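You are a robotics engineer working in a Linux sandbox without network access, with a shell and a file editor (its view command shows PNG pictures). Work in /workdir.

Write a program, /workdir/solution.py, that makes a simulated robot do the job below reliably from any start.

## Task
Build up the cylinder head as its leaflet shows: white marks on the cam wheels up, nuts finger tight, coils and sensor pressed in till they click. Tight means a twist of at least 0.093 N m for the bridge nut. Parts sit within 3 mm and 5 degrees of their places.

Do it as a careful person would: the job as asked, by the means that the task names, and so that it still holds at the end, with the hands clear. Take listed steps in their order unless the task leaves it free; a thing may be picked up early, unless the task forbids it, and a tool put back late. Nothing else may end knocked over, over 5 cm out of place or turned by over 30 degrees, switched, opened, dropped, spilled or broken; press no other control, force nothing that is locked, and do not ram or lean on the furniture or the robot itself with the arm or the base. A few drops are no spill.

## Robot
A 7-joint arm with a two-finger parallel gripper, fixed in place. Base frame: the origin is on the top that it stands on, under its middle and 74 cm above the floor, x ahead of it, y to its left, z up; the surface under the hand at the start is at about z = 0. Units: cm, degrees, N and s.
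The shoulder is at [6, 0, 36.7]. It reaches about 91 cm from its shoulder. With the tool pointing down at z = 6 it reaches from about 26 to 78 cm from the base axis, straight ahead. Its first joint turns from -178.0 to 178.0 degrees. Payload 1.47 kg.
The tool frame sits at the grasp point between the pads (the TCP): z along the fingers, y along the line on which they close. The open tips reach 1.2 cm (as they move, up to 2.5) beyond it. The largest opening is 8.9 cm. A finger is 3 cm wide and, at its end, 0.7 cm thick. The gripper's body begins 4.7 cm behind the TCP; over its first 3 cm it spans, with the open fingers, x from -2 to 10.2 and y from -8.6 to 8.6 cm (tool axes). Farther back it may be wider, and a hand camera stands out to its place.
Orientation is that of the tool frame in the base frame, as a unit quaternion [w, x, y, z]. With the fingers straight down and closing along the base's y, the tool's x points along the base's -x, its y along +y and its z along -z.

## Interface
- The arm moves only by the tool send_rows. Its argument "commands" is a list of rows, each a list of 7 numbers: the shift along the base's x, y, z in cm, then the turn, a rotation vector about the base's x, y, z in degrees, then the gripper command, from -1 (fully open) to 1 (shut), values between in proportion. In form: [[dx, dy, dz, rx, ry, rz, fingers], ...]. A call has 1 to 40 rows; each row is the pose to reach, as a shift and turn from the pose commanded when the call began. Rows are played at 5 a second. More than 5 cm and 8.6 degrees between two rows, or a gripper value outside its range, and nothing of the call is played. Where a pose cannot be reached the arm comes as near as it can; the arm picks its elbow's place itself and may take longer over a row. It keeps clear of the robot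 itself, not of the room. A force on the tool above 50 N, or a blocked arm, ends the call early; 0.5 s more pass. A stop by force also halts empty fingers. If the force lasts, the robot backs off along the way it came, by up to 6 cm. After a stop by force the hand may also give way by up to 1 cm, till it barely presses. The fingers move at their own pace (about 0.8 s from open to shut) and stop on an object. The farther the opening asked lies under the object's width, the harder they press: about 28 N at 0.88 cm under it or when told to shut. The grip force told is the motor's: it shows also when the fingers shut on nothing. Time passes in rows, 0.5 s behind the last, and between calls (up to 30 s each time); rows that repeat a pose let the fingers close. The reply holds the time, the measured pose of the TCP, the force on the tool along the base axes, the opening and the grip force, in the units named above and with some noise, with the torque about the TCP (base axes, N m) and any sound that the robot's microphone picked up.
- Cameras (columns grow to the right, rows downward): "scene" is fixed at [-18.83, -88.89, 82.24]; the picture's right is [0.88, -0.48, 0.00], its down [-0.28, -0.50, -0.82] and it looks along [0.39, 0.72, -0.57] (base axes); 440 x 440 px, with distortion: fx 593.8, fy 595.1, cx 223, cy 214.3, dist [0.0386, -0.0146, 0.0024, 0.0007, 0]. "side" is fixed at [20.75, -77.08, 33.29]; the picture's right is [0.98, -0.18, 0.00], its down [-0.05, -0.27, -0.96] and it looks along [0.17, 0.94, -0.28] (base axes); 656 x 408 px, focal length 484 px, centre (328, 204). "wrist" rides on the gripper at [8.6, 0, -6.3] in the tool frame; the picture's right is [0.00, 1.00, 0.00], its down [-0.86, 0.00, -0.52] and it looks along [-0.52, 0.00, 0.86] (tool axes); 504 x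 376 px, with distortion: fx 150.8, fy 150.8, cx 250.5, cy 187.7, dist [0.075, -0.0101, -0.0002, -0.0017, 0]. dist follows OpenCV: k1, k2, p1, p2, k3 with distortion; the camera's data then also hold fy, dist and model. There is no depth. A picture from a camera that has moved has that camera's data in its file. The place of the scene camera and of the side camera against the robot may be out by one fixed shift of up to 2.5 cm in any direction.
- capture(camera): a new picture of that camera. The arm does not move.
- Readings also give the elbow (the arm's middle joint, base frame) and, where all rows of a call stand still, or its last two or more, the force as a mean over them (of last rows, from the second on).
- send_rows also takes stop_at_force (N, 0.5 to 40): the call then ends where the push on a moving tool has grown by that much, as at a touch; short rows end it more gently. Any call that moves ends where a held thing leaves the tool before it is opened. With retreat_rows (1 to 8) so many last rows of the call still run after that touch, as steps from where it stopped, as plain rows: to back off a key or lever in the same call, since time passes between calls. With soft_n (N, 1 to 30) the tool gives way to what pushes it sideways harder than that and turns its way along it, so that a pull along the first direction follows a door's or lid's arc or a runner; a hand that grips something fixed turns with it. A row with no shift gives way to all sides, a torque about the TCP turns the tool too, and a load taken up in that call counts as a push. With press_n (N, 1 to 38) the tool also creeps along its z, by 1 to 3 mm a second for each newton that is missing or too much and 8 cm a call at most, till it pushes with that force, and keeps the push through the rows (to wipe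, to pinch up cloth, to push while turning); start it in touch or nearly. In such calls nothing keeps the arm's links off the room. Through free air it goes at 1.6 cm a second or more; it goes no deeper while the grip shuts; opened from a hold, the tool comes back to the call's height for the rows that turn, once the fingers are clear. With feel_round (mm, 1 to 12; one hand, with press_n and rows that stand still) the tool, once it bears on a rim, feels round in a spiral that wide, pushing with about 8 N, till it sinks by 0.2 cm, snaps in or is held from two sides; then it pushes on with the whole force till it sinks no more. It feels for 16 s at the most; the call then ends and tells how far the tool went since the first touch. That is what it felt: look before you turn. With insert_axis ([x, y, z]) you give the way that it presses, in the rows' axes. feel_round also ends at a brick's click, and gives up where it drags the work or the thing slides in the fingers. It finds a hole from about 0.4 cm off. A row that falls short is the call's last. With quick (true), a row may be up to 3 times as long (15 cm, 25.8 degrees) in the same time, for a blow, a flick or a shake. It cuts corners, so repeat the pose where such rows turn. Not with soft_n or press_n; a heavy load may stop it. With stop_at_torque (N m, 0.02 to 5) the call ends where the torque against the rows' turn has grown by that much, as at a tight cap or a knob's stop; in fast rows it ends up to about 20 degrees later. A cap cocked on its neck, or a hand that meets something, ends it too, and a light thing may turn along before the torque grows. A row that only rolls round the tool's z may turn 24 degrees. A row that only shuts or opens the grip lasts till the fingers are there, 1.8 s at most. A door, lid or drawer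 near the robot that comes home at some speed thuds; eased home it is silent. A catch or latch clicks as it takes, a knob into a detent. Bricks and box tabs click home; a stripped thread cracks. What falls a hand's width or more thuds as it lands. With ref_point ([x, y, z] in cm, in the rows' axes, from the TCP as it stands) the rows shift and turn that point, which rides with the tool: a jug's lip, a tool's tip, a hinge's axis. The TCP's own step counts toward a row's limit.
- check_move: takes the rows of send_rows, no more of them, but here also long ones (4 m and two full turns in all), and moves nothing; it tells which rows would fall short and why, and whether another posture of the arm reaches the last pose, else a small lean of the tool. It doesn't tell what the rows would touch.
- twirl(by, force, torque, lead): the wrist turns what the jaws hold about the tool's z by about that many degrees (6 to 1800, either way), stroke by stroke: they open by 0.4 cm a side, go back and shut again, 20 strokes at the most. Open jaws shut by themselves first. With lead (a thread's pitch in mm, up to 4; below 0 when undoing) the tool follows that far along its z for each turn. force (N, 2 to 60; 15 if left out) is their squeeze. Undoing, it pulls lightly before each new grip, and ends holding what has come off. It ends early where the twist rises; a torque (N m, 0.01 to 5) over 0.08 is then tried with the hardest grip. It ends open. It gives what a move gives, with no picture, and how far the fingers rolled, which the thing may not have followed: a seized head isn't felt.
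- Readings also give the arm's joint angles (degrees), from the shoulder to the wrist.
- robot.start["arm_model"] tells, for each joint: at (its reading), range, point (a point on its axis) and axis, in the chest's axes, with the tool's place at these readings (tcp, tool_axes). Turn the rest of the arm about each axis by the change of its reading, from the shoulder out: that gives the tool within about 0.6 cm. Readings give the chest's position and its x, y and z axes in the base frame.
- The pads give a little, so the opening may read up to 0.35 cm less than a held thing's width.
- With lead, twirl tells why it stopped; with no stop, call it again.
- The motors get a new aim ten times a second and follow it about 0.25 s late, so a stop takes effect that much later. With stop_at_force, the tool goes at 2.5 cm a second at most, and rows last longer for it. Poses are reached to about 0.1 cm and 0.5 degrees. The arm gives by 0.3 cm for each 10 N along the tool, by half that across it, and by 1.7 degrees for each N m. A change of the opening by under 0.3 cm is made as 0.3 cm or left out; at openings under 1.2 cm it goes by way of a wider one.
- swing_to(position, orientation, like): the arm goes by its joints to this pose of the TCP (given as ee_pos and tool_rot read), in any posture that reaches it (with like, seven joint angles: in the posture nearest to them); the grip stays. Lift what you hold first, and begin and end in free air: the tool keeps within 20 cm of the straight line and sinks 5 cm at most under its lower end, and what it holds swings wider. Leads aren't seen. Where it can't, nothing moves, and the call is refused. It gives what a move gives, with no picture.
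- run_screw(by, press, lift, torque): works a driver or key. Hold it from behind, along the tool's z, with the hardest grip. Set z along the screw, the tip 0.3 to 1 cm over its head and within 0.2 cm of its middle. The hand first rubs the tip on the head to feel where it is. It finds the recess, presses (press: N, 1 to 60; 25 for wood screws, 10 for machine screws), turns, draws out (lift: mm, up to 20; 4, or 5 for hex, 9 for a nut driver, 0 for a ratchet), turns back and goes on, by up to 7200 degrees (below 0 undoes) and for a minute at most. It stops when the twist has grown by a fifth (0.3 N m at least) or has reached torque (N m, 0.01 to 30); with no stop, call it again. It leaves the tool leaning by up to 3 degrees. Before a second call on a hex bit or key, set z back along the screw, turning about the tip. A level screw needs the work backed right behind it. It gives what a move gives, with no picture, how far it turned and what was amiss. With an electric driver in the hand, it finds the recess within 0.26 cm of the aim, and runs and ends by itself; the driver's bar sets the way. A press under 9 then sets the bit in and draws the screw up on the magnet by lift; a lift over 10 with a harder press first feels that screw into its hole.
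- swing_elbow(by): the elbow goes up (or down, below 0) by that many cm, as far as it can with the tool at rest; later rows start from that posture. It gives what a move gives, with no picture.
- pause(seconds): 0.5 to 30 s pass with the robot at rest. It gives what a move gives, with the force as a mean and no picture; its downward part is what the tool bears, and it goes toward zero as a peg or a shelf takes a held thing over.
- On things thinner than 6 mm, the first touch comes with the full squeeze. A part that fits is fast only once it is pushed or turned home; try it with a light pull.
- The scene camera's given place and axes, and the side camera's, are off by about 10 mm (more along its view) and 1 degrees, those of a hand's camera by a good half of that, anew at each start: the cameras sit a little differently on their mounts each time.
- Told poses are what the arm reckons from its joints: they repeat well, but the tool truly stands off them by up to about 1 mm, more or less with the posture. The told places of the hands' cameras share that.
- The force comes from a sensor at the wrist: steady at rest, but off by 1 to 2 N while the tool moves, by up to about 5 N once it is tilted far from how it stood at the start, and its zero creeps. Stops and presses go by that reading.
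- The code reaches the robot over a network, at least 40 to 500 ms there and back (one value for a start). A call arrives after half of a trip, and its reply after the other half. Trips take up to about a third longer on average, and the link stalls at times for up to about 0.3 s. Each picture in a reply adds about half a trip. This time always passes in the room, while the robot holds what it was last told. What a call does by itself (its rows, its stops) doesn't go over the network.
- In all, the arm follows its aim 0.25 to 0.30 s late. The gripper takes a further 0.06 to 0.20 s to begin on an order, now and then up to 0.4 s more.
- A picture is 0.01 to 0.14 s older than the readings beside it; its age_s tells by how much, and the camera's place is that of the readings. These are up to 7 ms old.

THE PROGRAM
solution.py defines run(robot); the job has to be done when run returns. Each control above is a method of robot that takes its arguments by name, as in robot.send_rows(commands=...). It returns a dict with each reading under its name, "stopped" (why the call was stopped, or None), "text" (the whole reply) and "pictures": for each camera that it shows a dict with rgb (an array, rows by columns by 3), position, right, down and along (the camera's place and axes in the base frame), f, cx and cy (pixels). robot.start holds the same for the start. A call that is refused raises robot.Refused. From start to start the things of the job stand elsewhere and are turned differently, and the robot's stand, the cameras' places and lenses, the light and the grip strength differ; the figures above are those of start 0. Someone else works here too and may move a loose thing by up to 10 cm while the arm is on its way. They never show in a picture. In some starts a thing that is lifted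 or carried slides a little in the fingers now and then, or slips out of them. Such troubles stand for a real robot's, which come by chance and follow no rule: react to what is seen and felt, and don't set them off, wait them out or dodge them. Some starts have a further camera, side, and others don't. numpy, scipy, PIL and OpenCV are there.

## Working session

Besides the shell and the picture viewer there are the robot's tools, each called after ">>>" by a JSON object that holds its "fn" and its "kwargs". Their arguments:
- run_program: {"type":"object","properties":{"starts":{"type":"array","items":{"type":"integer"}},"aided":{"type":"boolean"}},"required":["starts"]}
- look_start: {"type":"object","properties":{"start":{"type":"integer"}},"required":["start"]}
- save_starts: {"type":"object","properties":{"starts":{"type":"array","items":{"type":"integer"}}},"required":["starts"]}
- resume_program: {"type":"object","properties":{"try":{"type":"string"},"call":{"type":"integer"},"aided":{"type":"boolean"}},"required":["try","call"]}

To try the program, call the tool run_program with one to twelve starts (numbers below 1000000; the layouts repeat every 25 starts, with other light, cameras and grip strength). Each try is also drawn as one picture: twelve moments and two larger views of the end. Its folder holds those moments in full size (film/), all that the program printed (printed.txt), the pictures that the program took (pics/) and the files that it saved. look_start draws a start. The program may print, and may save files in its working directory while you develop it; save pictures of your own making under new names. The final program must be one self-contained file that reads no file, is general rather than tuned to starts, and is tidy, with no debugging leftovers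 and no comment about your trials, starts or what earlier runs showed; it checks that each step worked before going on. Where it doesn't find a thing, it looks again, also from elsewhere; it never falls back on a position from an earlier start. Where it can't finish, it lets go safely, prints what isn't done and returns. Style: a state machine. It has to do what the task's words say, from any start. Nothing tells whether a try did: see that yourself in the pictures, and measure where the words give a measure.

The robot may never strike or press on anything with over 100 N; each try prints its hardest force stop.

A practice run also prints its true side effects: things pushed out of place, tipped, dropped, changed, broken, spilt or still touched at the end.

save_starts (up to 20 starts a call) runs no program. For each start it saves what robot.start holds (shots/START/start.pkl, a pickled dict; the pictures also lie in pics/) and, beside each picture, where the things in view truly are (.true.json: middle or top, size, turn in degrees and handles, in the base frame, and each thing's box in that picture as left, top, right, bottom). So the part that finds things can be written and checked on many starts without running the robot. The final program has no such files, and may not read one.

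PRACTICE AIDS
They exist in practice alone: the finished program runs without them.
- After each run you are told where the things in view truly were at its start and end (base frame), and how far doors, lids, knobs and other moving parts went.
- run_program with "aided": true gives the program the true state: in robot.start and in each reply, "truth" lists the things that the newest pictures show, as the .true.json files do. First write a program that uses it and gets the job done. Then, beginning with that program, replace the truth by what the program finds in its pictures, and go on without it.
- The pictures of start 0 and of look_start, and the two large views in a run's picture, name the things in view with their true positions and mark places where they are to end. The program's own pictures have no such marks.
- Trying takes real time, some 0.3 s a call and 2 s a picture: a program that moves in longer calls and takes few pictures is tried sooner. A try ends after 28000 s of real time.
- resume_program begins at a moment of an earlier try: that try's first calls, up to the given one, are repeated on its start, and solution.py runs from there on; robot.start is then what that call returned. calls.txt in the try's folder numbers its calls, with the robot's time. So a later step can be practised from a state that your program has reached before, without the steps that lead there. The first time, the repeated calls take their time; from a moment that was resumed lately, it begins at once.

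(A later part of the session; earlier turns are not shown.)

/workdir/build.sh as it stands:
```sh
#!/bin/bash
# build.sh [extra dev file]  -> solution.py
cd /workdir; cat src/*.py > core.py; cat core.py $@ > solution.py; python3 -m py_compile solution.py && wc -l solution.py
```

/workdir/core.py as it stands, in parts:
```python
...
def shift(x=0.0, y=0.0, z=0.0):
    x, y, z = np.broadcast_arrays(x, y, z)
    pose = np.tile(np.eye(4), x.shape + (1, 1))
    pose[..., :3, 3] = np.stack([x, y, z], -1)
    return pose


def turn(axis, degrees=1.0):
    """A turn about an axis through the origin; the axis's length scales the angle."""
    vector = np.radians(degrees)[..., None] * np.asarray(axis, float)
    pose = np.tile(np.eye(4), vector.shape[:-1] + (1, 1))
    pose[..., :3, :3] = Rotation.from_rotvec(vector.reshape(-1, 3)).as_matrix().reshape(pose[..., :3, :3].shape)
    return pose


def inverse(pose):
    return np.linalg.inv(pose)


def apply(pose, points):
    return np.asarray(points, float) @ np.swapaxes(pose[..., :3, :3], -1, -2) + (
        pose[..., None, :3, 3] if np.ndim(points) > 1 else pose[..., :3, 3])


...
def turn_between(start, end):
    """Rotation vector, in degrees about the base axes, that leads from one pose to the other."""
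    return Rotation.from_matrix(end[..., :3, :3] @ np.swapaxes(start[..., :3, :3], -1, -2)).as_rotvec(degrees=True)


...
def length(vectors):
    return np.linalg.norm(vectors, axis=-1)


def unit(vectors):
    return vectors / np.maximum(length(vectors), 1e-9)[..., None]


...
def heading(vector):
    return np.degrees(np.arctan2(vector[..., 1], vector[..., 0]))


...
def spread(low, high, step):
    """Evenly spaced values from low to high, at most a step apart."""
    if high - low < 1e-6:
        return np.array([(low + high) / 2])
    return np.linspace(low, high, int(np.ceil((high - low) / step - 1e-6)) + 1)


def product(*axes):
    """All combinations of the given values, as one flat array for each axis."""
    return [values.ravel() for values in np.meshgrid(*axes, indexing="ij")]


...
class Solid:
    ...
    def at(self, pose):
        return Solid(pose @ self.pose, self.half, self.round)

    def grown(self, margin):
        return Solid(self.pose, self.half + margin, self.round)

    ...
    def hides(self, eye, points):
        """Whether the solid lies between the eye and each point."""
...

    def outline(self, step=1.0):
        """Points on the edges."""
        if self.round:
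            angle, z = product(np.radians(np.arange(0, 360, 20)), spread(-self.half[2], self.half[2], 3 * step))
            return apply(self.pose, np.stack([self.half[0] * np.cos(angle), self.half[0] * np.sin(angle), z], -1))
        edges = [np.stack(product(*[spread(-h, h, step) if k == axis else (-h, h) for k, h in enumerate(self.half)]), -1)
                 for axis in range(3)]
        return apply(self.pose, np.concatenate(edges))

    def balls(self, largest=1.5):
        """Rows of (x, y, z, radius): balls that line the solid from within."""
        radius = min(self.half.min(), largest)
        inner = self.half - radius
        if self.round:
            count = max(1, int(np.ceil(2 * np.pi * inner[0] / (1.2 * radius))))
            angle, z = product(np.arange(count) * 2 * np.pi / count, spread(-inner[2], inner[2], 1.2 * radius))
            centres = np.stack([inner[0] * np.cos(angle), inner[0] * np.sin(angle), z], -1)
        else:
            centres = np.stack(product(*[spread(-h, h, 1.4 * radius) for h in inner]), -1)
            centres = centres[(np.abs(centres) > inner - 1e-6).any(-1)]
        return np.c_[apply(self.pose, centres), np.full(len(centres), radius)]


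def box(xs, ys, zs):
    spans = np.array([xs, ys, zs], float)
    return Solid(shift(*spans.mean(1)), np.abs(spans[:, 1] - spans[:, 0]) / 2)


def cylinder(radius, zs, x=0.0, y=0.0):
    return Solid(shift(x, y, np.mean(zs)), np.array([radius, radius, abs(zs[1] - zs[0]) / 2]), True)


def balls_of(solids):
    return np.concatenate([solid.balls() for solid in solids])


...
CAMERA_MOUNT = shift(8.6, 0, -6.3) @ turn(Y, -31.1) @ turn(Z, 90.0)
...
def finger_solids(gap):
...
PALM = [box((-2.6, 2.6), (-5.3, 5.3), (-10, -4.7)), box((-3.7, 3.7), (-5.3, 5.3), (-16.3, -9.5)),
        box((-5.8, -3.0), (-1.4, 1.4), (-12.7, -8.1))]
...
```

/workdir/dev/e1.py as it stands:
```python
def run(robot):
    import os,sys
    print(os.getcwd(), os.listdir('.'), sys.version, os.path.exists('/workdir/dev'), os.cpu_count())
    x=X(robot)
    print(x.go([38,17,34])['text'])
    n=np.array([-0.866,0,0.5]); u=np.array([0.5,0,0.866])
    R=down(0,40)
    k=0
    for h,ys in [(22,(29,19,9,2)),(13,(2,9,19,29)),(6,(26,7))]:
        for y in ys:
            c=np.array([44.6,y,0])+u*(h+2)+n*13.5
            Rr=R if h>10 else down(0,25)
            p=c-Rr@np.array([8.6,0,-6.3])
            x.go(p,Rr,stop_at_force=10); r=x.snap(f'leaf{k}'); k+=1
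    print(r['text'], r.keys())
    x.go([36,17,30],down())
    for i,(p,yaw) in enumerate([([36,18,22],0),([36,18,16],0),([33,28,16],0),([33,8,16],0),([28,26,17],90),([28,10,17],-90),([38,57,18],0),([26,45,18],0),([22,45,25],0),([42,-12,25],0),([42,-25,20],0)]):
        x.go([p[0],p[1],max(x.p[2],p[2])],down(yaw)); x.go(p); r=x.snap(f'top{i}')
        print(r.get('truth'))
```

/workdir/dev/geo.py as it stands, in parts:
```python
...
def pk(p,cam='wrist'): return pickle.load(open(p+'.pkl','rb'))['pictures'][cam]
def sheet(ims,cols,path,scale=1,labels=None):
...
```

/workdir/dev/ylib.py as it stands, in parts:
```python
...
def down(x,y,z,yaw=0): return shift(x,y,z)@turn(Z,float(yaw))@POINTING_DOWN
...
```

View /workdir/v/a.png

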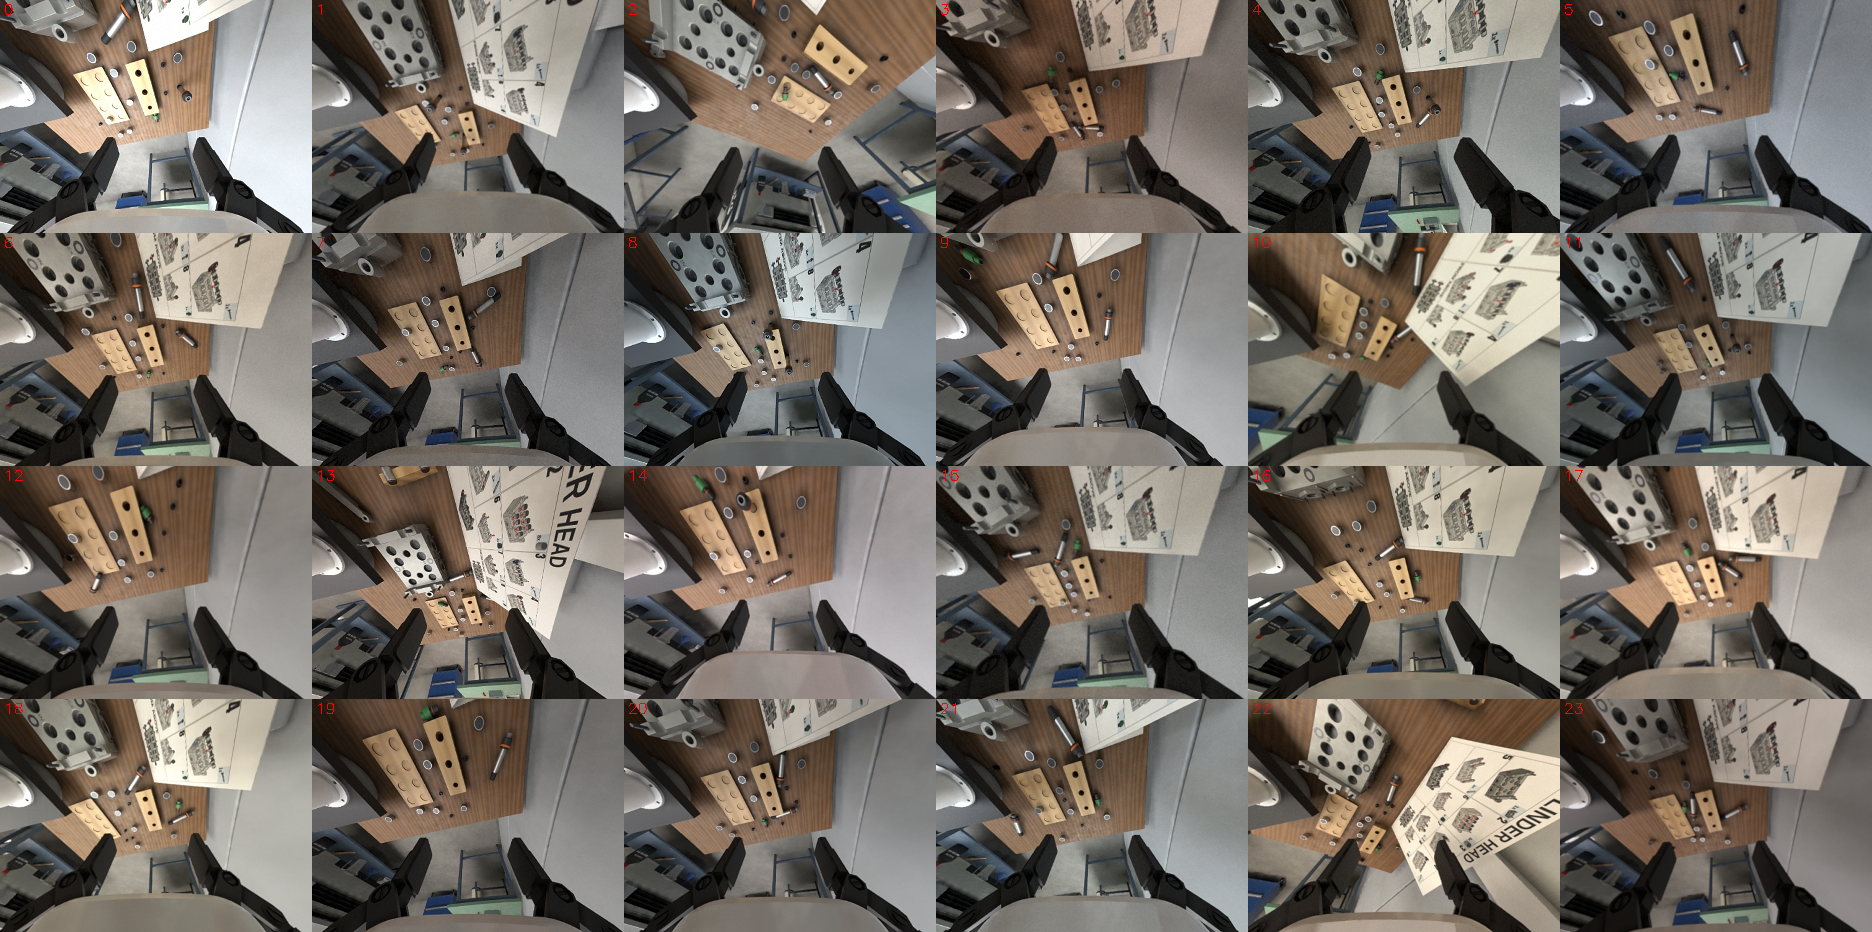

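```bash
cd /workdir && python3 - <<'E'
s=open('src/10_geometry.py').read()
a=s.index("    def outline(self"); b=s.index("    def balls(self")
s=s[:a]+'''    def edges(self, eye, step):
        """Points on the edges, and on a cylinder's outline as the eye sees it, and the edges' directions there."""
        def inner(half):
            return spread(-half, half, step / 2 if half < step else step)[1:-1]

        if self.round:
            radius, eye = self.half[0], self.local(eye)
            count = max(10, int(2 * np.pi * radius / step))
            rim, rim_z = product(np.arange(count) * 2 * np.pi / count, np.unique([-self.half[2], self.half[2]]))
            opening = np.arccos(min(radius / length(eye[:2] + 1e-9), 1.0))
            side, side_z = product(np.arctan2(eye[1], eye[0]) + np.array([-opening, opening]), inner(self.half[2]))
            angle = np.r_[rim, side]
            points = np.stack([radius * np.cos(angle), radius * np.sin(angle), np.r_[rim_z, side_z]], -1)
            ways = np.r_[np.cross(Z, points[:len(rim)]) / radius, np.tile(Z, (len(side), 1))]
        else:
            lines = [np.stack(product(*[inner(h) if k == axis else np.unique([-h, h]) for k, h in enumerate(self.half)]), -1)
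                     for axis in range(3)]
            points, ways = np.concatenate(lines), np.repeat(np.eye(3), [len(line) for line in lines], 0)
        return apply(self.pose, points), ways @ self.pose[:3, :3].T

'''+s[b:]
s=s.replace('''def balls_of(solids):''','''def circle(radius, z, x=0.0, y=0.0):
    return cylinder(radius, (z, z), x, y)


def placed(solids, pose):
    return [solid.at(pose) for solid in solids]


def hidden(eye, points, solids):
    covered = np.zeros(len(points), bool)
    for solid in solids:
        covered |= solid.hides(eye, points)
    return covered


def balls_of(solids):''')
open('src/10_geometry.py','w').write(s)
E
cat > src/40_view.py <<'E'


# ---------------------------------------------------------------------------------------------------------
# Pictures of the wrist camera
# ---------------------------------------------------------------------------------------------------------

BENCH_COLOUR = np.array([1.27, 1.0, 0.79])


@dataclass
class Camera:
    """The wrist camera's told place on the tool, what that is off by, and the gains that take out its colour cast."""
    mount: np.ndarray
    correction: np.ndarray = field(default_factory=shift)
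    gains: np.ndarray = field(default_factory=lambda: np.ones(3))

    def balance(self, views):
        colours = np.concatenate([view.rgb[:210:2, 100:400:2].reshape(-1, 3) for view in views]).astype(float)
        self.gains = np.ones(3)
        for _ in range(2):
            red, _, blue = (colours * self.gains).T
            bench = np.median(colours[(red - blue) / (red + blue + 10) > 0.15], 0)
            self.gains = BENCH_COLOUR * bench[1] / bench


def camera_pose(picture):
    pose = shift(*picture["position"])
    pose[:3, :3] = Rotation.from_matrix(np.array([picture[axis] for axis in ("right", "down", "along")]).T).as_matrix()
    return pose


def sample(image, pixels):
    flat = pixels.reshape(-1, 2).astype(np.float32)
    rows = np.resize(flat, (len(flat) // 1024 + 1, 1024, 2))
    values = cv2.remap(image, rows, None, cv2.INTER_LINEAR, borderMode=cv2.BORDER_REPLICATE)
    return values.reshape(-1, *image.shape[2:])[:len(flat)].reshape(pixels.shape[:-1] + image.shape[2:])


class View:
    """One picture, with the place that it was taken from and the hand that shows in it."""

    def __init__(self, picture, camera, gap):
        self.camera, self.rgb, self.told = camera, np.asarray(picture["rgb"]), camera_pose(picture)
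        self.focal = np.array([picture["f"], picture.get("fy", picture["f"])])
        self.centre = np.array([picture["cx"], picture["cy"]])
        self.lens = np.array(picture.get("dist", np.zeros(5)), float)
        self.tool = self.told @ inverse(camera.mount)
        self.hand = placed(finger_solids(round(gap, 1)) + PALM[:1], self.tool)

    @property
    def pose(self):
        return self.told @ self.camera.correction

    @property
    def eye(self):
        return self.pose[:3, 3]

    def local(self, points):
        return (points - self.eye) @ self.pose[:3, :3]

    def pixels(self, local):
        """Where points of the camera's frame show; those out of its sight land far outside the picture."""
        x, y = np.moveaxis(local[..., :2] / np.maximum(local[..., 2:], 1e-3), -1, 0)
        k1, k2, p1, p2, k3 = self.lens
        square = np.minimum(x * x + y * y, 4.5)
        radial = 1 + square * (k1 + square * (k2 + square * k3))
        bent = [x * radial + 2 * p1 * x * y + p2 * (square + 2 * x * x), y * radial + 2 * p2 * x * y + p1 * (square + 2 * y * y)]
        return np.where(square[..., None] < 4.5, np.stack(bent, -1) * self.focal + self.centre, -99.0)

    def inside(self, pixels, border=2):
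        return ((pixels >= border) & (pixels < np.array(self.rgb.shape[1::-1]) - 1 - border)).all(-1)

    def sees(self, points, solids=()):
        return self.inside(self.pixels(self.local(points))) & ~hidden(self.eye, points, [*self.hand, *solids])
E
cat > src/50_fit.py <<'E'


# ---------------------------------------------------------------------------------------------------------
# Measuring a thing's pose by its edges
# ---------------------------------------------------------------------------------------------------------

EDGE_STEP = 0.5
CLEAR_EDGE = 0.07


def nudge(values):
    """The pose that shifts by the first three values and turns by the last three."""
    return shift(*values[:3]) @ turn(values[3:])


def edge_profiles(view, thing, frame, blockers, span):
    """For each edge point in sight: the picture's contrast across that edge, to `span` pixels either way, and
    the pixels by which the point moves across it for nudges of the thing (in `frame`) and of the camera."""
    shape = thing.kind.shape
    eye = apply(inverse(thing.pose), view.eye)
    points, ways = (np.concatenate(both) for both in zip(*[solid.edges(eye, shape.step) for solid in shape.outlines]))
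    shown = ~hidden(eye, points, [solid.grown(-0.02) for solid in shape.solids])
    points, ways = apply(thing.pose, points[shown]), ways[shown] @ thing.pose[:3, :3].T
    shown = view.sees(points, blockers)
    points, ways, axes = points[shown], ways[shown], view.pose[:3, :3]
    local = view.local(points)
    pixels = view.pixels(local)
    slope = np.stack([(view.pixels(local + 0.01 * axis) - pixels) / 0.01 for axis in np.eye(3)], -1)
    along = unit(np.einsum("nij,nj->ni", slope, ways @ axes))
    across = along[:, ::-1] * [1, -1]
    offsets = np.arange(-span - EDGE_STEP, span + 1.5 * EDGE_STEP, EDGE_STEP)
    spots = (pixels[:, None, None] + offsets[:, None, None] * across[:, None, None]
             + np.array([-1.0, 0, 1])[:, None] * along[:, None, None])
    colours = sample(view.rgb.astype(np.float32), spots).mean(2)
    contrast = length(colours[:, 2:] - colours[:, :-2]) / (colours[:, 1:-1].mean((1, 2))[:, None] + 40) / np.sqrt(3)
    pull = np.einsum("ni,nij->nj", across, slope)
    push = pull @ axes.T @ frame[:3, :3]
    levers = apply(inverse(frame), points)
    return contrast, np.c_[push, np.radians(np.cross(levers, push)), -pull, -np.radians(np.cross(local, pull))]


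def best_nudge(contrast, motion, span):
    """The nudge, in units of its reach, that lays most edge points on contrast: a search that narrows down."""
    strength = contrast ** 2 / (contrast ** 2 + CLEAR_EDGE ** 2)
    strength = (strength - strength.mean(1, keepdims=True)).astype(np.float32)
    random = np.random.default_rng(0)
    best = np.zeros((1, motion.shape[1]))
    for width, blur in ((0.55, 2.0), (0.25, 1.5), (0.12, 1.0), (0.05, 0.7), (0.02, 0.7)):
        tries = np.r_[best, np.clip(best[random.integers(len(best), size=400)]
                                    + width * random.normal(size=(400, motion.shape[1])), -1.2, 1.2)]
        columns = np.clip(np.rint((tries @ motion.T + span) / EDGE_STEP), 0, strength.shape[1] - 1).astype(int)
        scores = cv2.GaussianBlur(strength, (9, 1), blur)[np.arange(len(strength)), columns].mean(1)
        best = tries[np.argsort(0.01 * np.sum(tries ** 2, 1) - scores)[:8]]
    return best[0]


def nearest_edges(contrast, span):
    """For each profile, the offset in pixels of the clear edge nearest its middle, and how clear that is (0 to 1)."""
    before, middle, after = contrast[:, :-2], contrast[:, 1:-1], contrast[:, 2:]
    offsets = np.arange(1, contrast.shape[1] - 1) * EDGE_STEP - span
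    offsets = offsets + EDGE_STEP * 0.5 * (after - before) / np.maximum(2 * middle - before - after, 1e-6)
    strength = np.where((middle >= before) & (middle > after), middle ** 2 / (middle ** 2 + CLEAR_EDGE ** 2), 0)
    chosen = np.arange(len(contrast)), np.argmax(strength / (1 + (offsets / 1.2) ** 2), 1)
    return np.clip(offsets[chosen], -span, span), strength[chosen]


def fit_edges(thing, views, reach, frame=None, blockers=(), camera_reach=np.zeros(6)):
    """Moves the thing, and the camera's correction, until the thing's edges lie on those in the views.

    `reach` tells how far the thing may be off along and about the axes of `frame` (by default the base axes at
    its middle). Returns the share of its edges that are then found, or None if too little of it is in sight.
    """
    frame = shift(*thing.middle) if frame is None else frame
    reach, camera = np.r_[reach, camera_reach].astype(float), views[0].camera
    free, done = reach > 0, np.zeros(12)
    for span in (10, 2.5, 2.5, 2.5, 2.5):
        contrast, motion = (np.concatenate(both) for both in
                            zip(*[edge_profiles(view, thing, frame, blockers, span) for view in views]))
        if len(contrast) < 12:
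            return None
        motion, step = (motion * reach)[:, free], np.zeros(12)
        offsets, strength = nearest_edges(contrast, span)
        if span == 10 and free.any():
            thinned = slice(None, None, len(contrast) // 600 + 1)
            step[free] = best_nudge(contrast[thinned], motion[thinned], span)
        elif free.any():
            for _ in range(4):
                weights = strength / (1 + ((offsets - motion @ step[free]) / 0.5) ** 2) / 0.6 ** 2
                step[free] = np.linalg.solve(motion.T * weights @ motion + np.eye(free.sum()),
                                             motion.T * weights @ offsets - done[free])
        done += step
        thing.pose = frame @ nudge((step * reach)[:6]) @ inverse(frame) @ thing.pose
        camera.correction = camera.correction @ nudge((step * reach)[6:])
    return float(np.mean(strength * (np.abs(offsets - motion @ step[free]) < 0.9)))
E
cat > dev/vis.py <<'E'
import sys,pickle,time,json,glob
sys.path.insert(0,'/workdir'); sys.path.insert(0,'/workdir/dev')
from core import *
import core
from geo import sheet, pk
np.set_printoptions(linewidth=200,suppress=True,precision=2)
def draw(view,things,scale=2,crop=None,colour=(255,0,0),blockers=(),size=None):
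    pts=[]
    for t in things:
        sh=t.kind.shape; eye=apply(inverse(t.pose),view.eye)
        P=np.concatenate([s.edges(eye,sh.step)[0] for s in sh.outlines]); P=P[~hidden(eye,P,[s.grown(-.02) for s in sh.solids])]
        P=apply(t.pose,P); P=P[view.sees(P,blockers)]; pts.append(view.pixels(view.local(P)))
    uv=np.concatenate(pts) if pts else np.zeros((0,2)); im=view.rgb; o=np.zeros(2)
    if crop is not None and len(uv):
        mid=(uv.min(0)+uv.max(0))/2; h=int(max(np.ptp(uv,axis=0).max()/2+crop,16)); o=np.round(mid-h).astype(int)
        im=cv2.copyMakeBorder(im,400,400,400,400,0)[o[1]+400:o[1]+400+2*h,o[0]+400:o[0]+400+2*h]
        if size: scale=size/(2*h)
    elif crop is not None: return np.zeros((size or 50,size or 50,3),np.uint8)
    im=np.ascontiguousarray(cv2.resize(im,None,fx=scale,fy=scale,interpolation=cv2.INTER_CUBIC))
    for p in (uv-o+.5)*scale-.5: cv2.circle(im,(int(round(p[0]*4)),int(round(p[1]*4))),4,colour,-1,cv2.LINE_AA,2)
    return im
def truth(s):
    T={}
    for f in sorted(glob.glob(f'/workdir/shots/{s%25}/pics/*.true.json')):
        for t in json.load(open(f))['things']: T[(t['name'],tuple(t['centre']))]=t
    return list(T.values())
E
cat > src/30_things.py <<'E'


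# ---------------------------------------------------------------------------------------------------------
# The things on the bench
# ---------------------------------------------------------------------------------------------------------

@dataclass
class Shape:
    solids: list
    outlines: list
    step: float = 0.5


@dataclass
class Kind:
    name: str
    shape: Shape


@dataclass
class Thing:
    kind: Kind
    pose: np.ndarray

    @property
    def middle(self):
        return apply(self.pose, np.mean([solid.pose[:3, 3] for solid in self.kind.shape.solids], 0))
E
cat > dev/m1.py <<'E'
from vis import *
cam=Camera(CAMERA_MOUNT)
V=[View(pk(f'runs/004_start0/head{k}'),cam,8.9) for k in range(15) if k!=13]
both=(-1,1)
solids=[box((-10.6,10.6),(-7.75,7.75),(0,7))]+[box((s*8.6,s*10.6),y,(7,9.6)) for s in both for y in ((-7.75,-5.4),(-3,3),(5.4,7.75))]+[box((s*8.6,s*10.6),(-7.75,7.75),(7,8.6)) for s in both]+[cylinder(.4,(9.6,12.5),s*9.6,t*6.6) for s in both for t in both]+[cylinder(1.5,(3,8.3),12.5)]
bores=[circle(1.53,7,x,y) for x in (-6.1,-2.3,2.3,6.1) for y in (-4.2,4.2)]; wells=[circle(1.15,7,x) for x in (-4.2,4.2)]
rings=[circle(r,7,0,y) for y in (-6.4,6.4) for r in (1.07,.6)]
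studs=solids[-5:-1]
H=Thing(Kind('h',Shape(solids,bores+wells+rings+studs+solids[1:7])),shift(28,20,0)@turn(Z,-90.))
t=time.time()
for i in range(2): print(fit_edges(H,V,[.3,.3,.1,0,0,1],camera_reach=[.4,.4,.4,1,1,1]),time.time()-t,H.pose[:3,3],heading(H.pose[:3,0]),cam.correction[:3,3],turn_between(shift(),cam.correction))
np.save('dev/corr0.npy',cam.correction); np.save('dev/head0.npy',H.pose)
def probe(name,outl,reach=(.2,.2,.2,0,0,0),V=V,H=H,solids=solids):
    T=Thing(Kind('h',Shape(solids,outl,.25)),H.pose.copy()); q=fit_edges(T,V,reach,frame=H.pose@outl[0].pose)
    print(name,round(q or 0,2),(inverse(H.pose)@T.pose@outl[0].pose)[:3,3])
if __name__=='__main__':
    for b in bores[:4]+wells+rings+studs: probe(str(b.half),[b])
    ims=[draw(V[k],[H],crop=25,size=800) for k in (0,4,11,12)]
    sheet(ims,2,'v/a.png')
E
./build.sh; python3 dev/m1.py
```

```text
536 solution.py
0.663121889841769 0.6208810806274414 [28.03 20.01 -0.13] -89.88803156364544 [-0.04 -0.11 -0.19] [-0.87 -0.07 -0.15]
0.6616845453727649 1.208446741104126 [28.03 20.01 -0.13] -89.87794211742958 [-0.04 -0.12 -0.19] [-0.87 -0.09 -0.16]
[1.53 1.53 0.  ] 0.76 [-6.1  -4.27  6.81]
[1.53 1.53 0.  ] 0.67 [-6.15  4.29  6.72]
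[1.53 1.53 0.  ] 0.87 [-2.28 -4.23  6.92]
[1.53 1.53 0.  ] 0.67 [-2.22  4.23  6.85]
[1.15 1.15 0.  ] 0.83 [-4.14 -0.05  6.91]
[1.15 1.15 0.  ] 0.86 [ 4.33 -0.09  6.84]
[1.07 1.07 0.  ] 0.87 [-0.01 -6.46  6.99]
[0.6 0.6 0. ] 0.85 [-0.01 -6.47  6.97]
[1.07 1.07 0.  ] 0.93 [-0.01  6.45  7.  ]
[0.6 0.6 0. ] 0.92 [-0.02  6.45  6.99]
[0.4  0.4  1.45] 0.74 [-9.55 -6.62 11.08]
[0.4  0.4  1.45] 0.73 [-9.58  6.63 11.01]
[0.4  0.4  1.45] 0.71 [ 9.59 -6.66 11.17]
[0.4  0.4  1.45] 0.76 [ 9.57  6.65 11.01]
```

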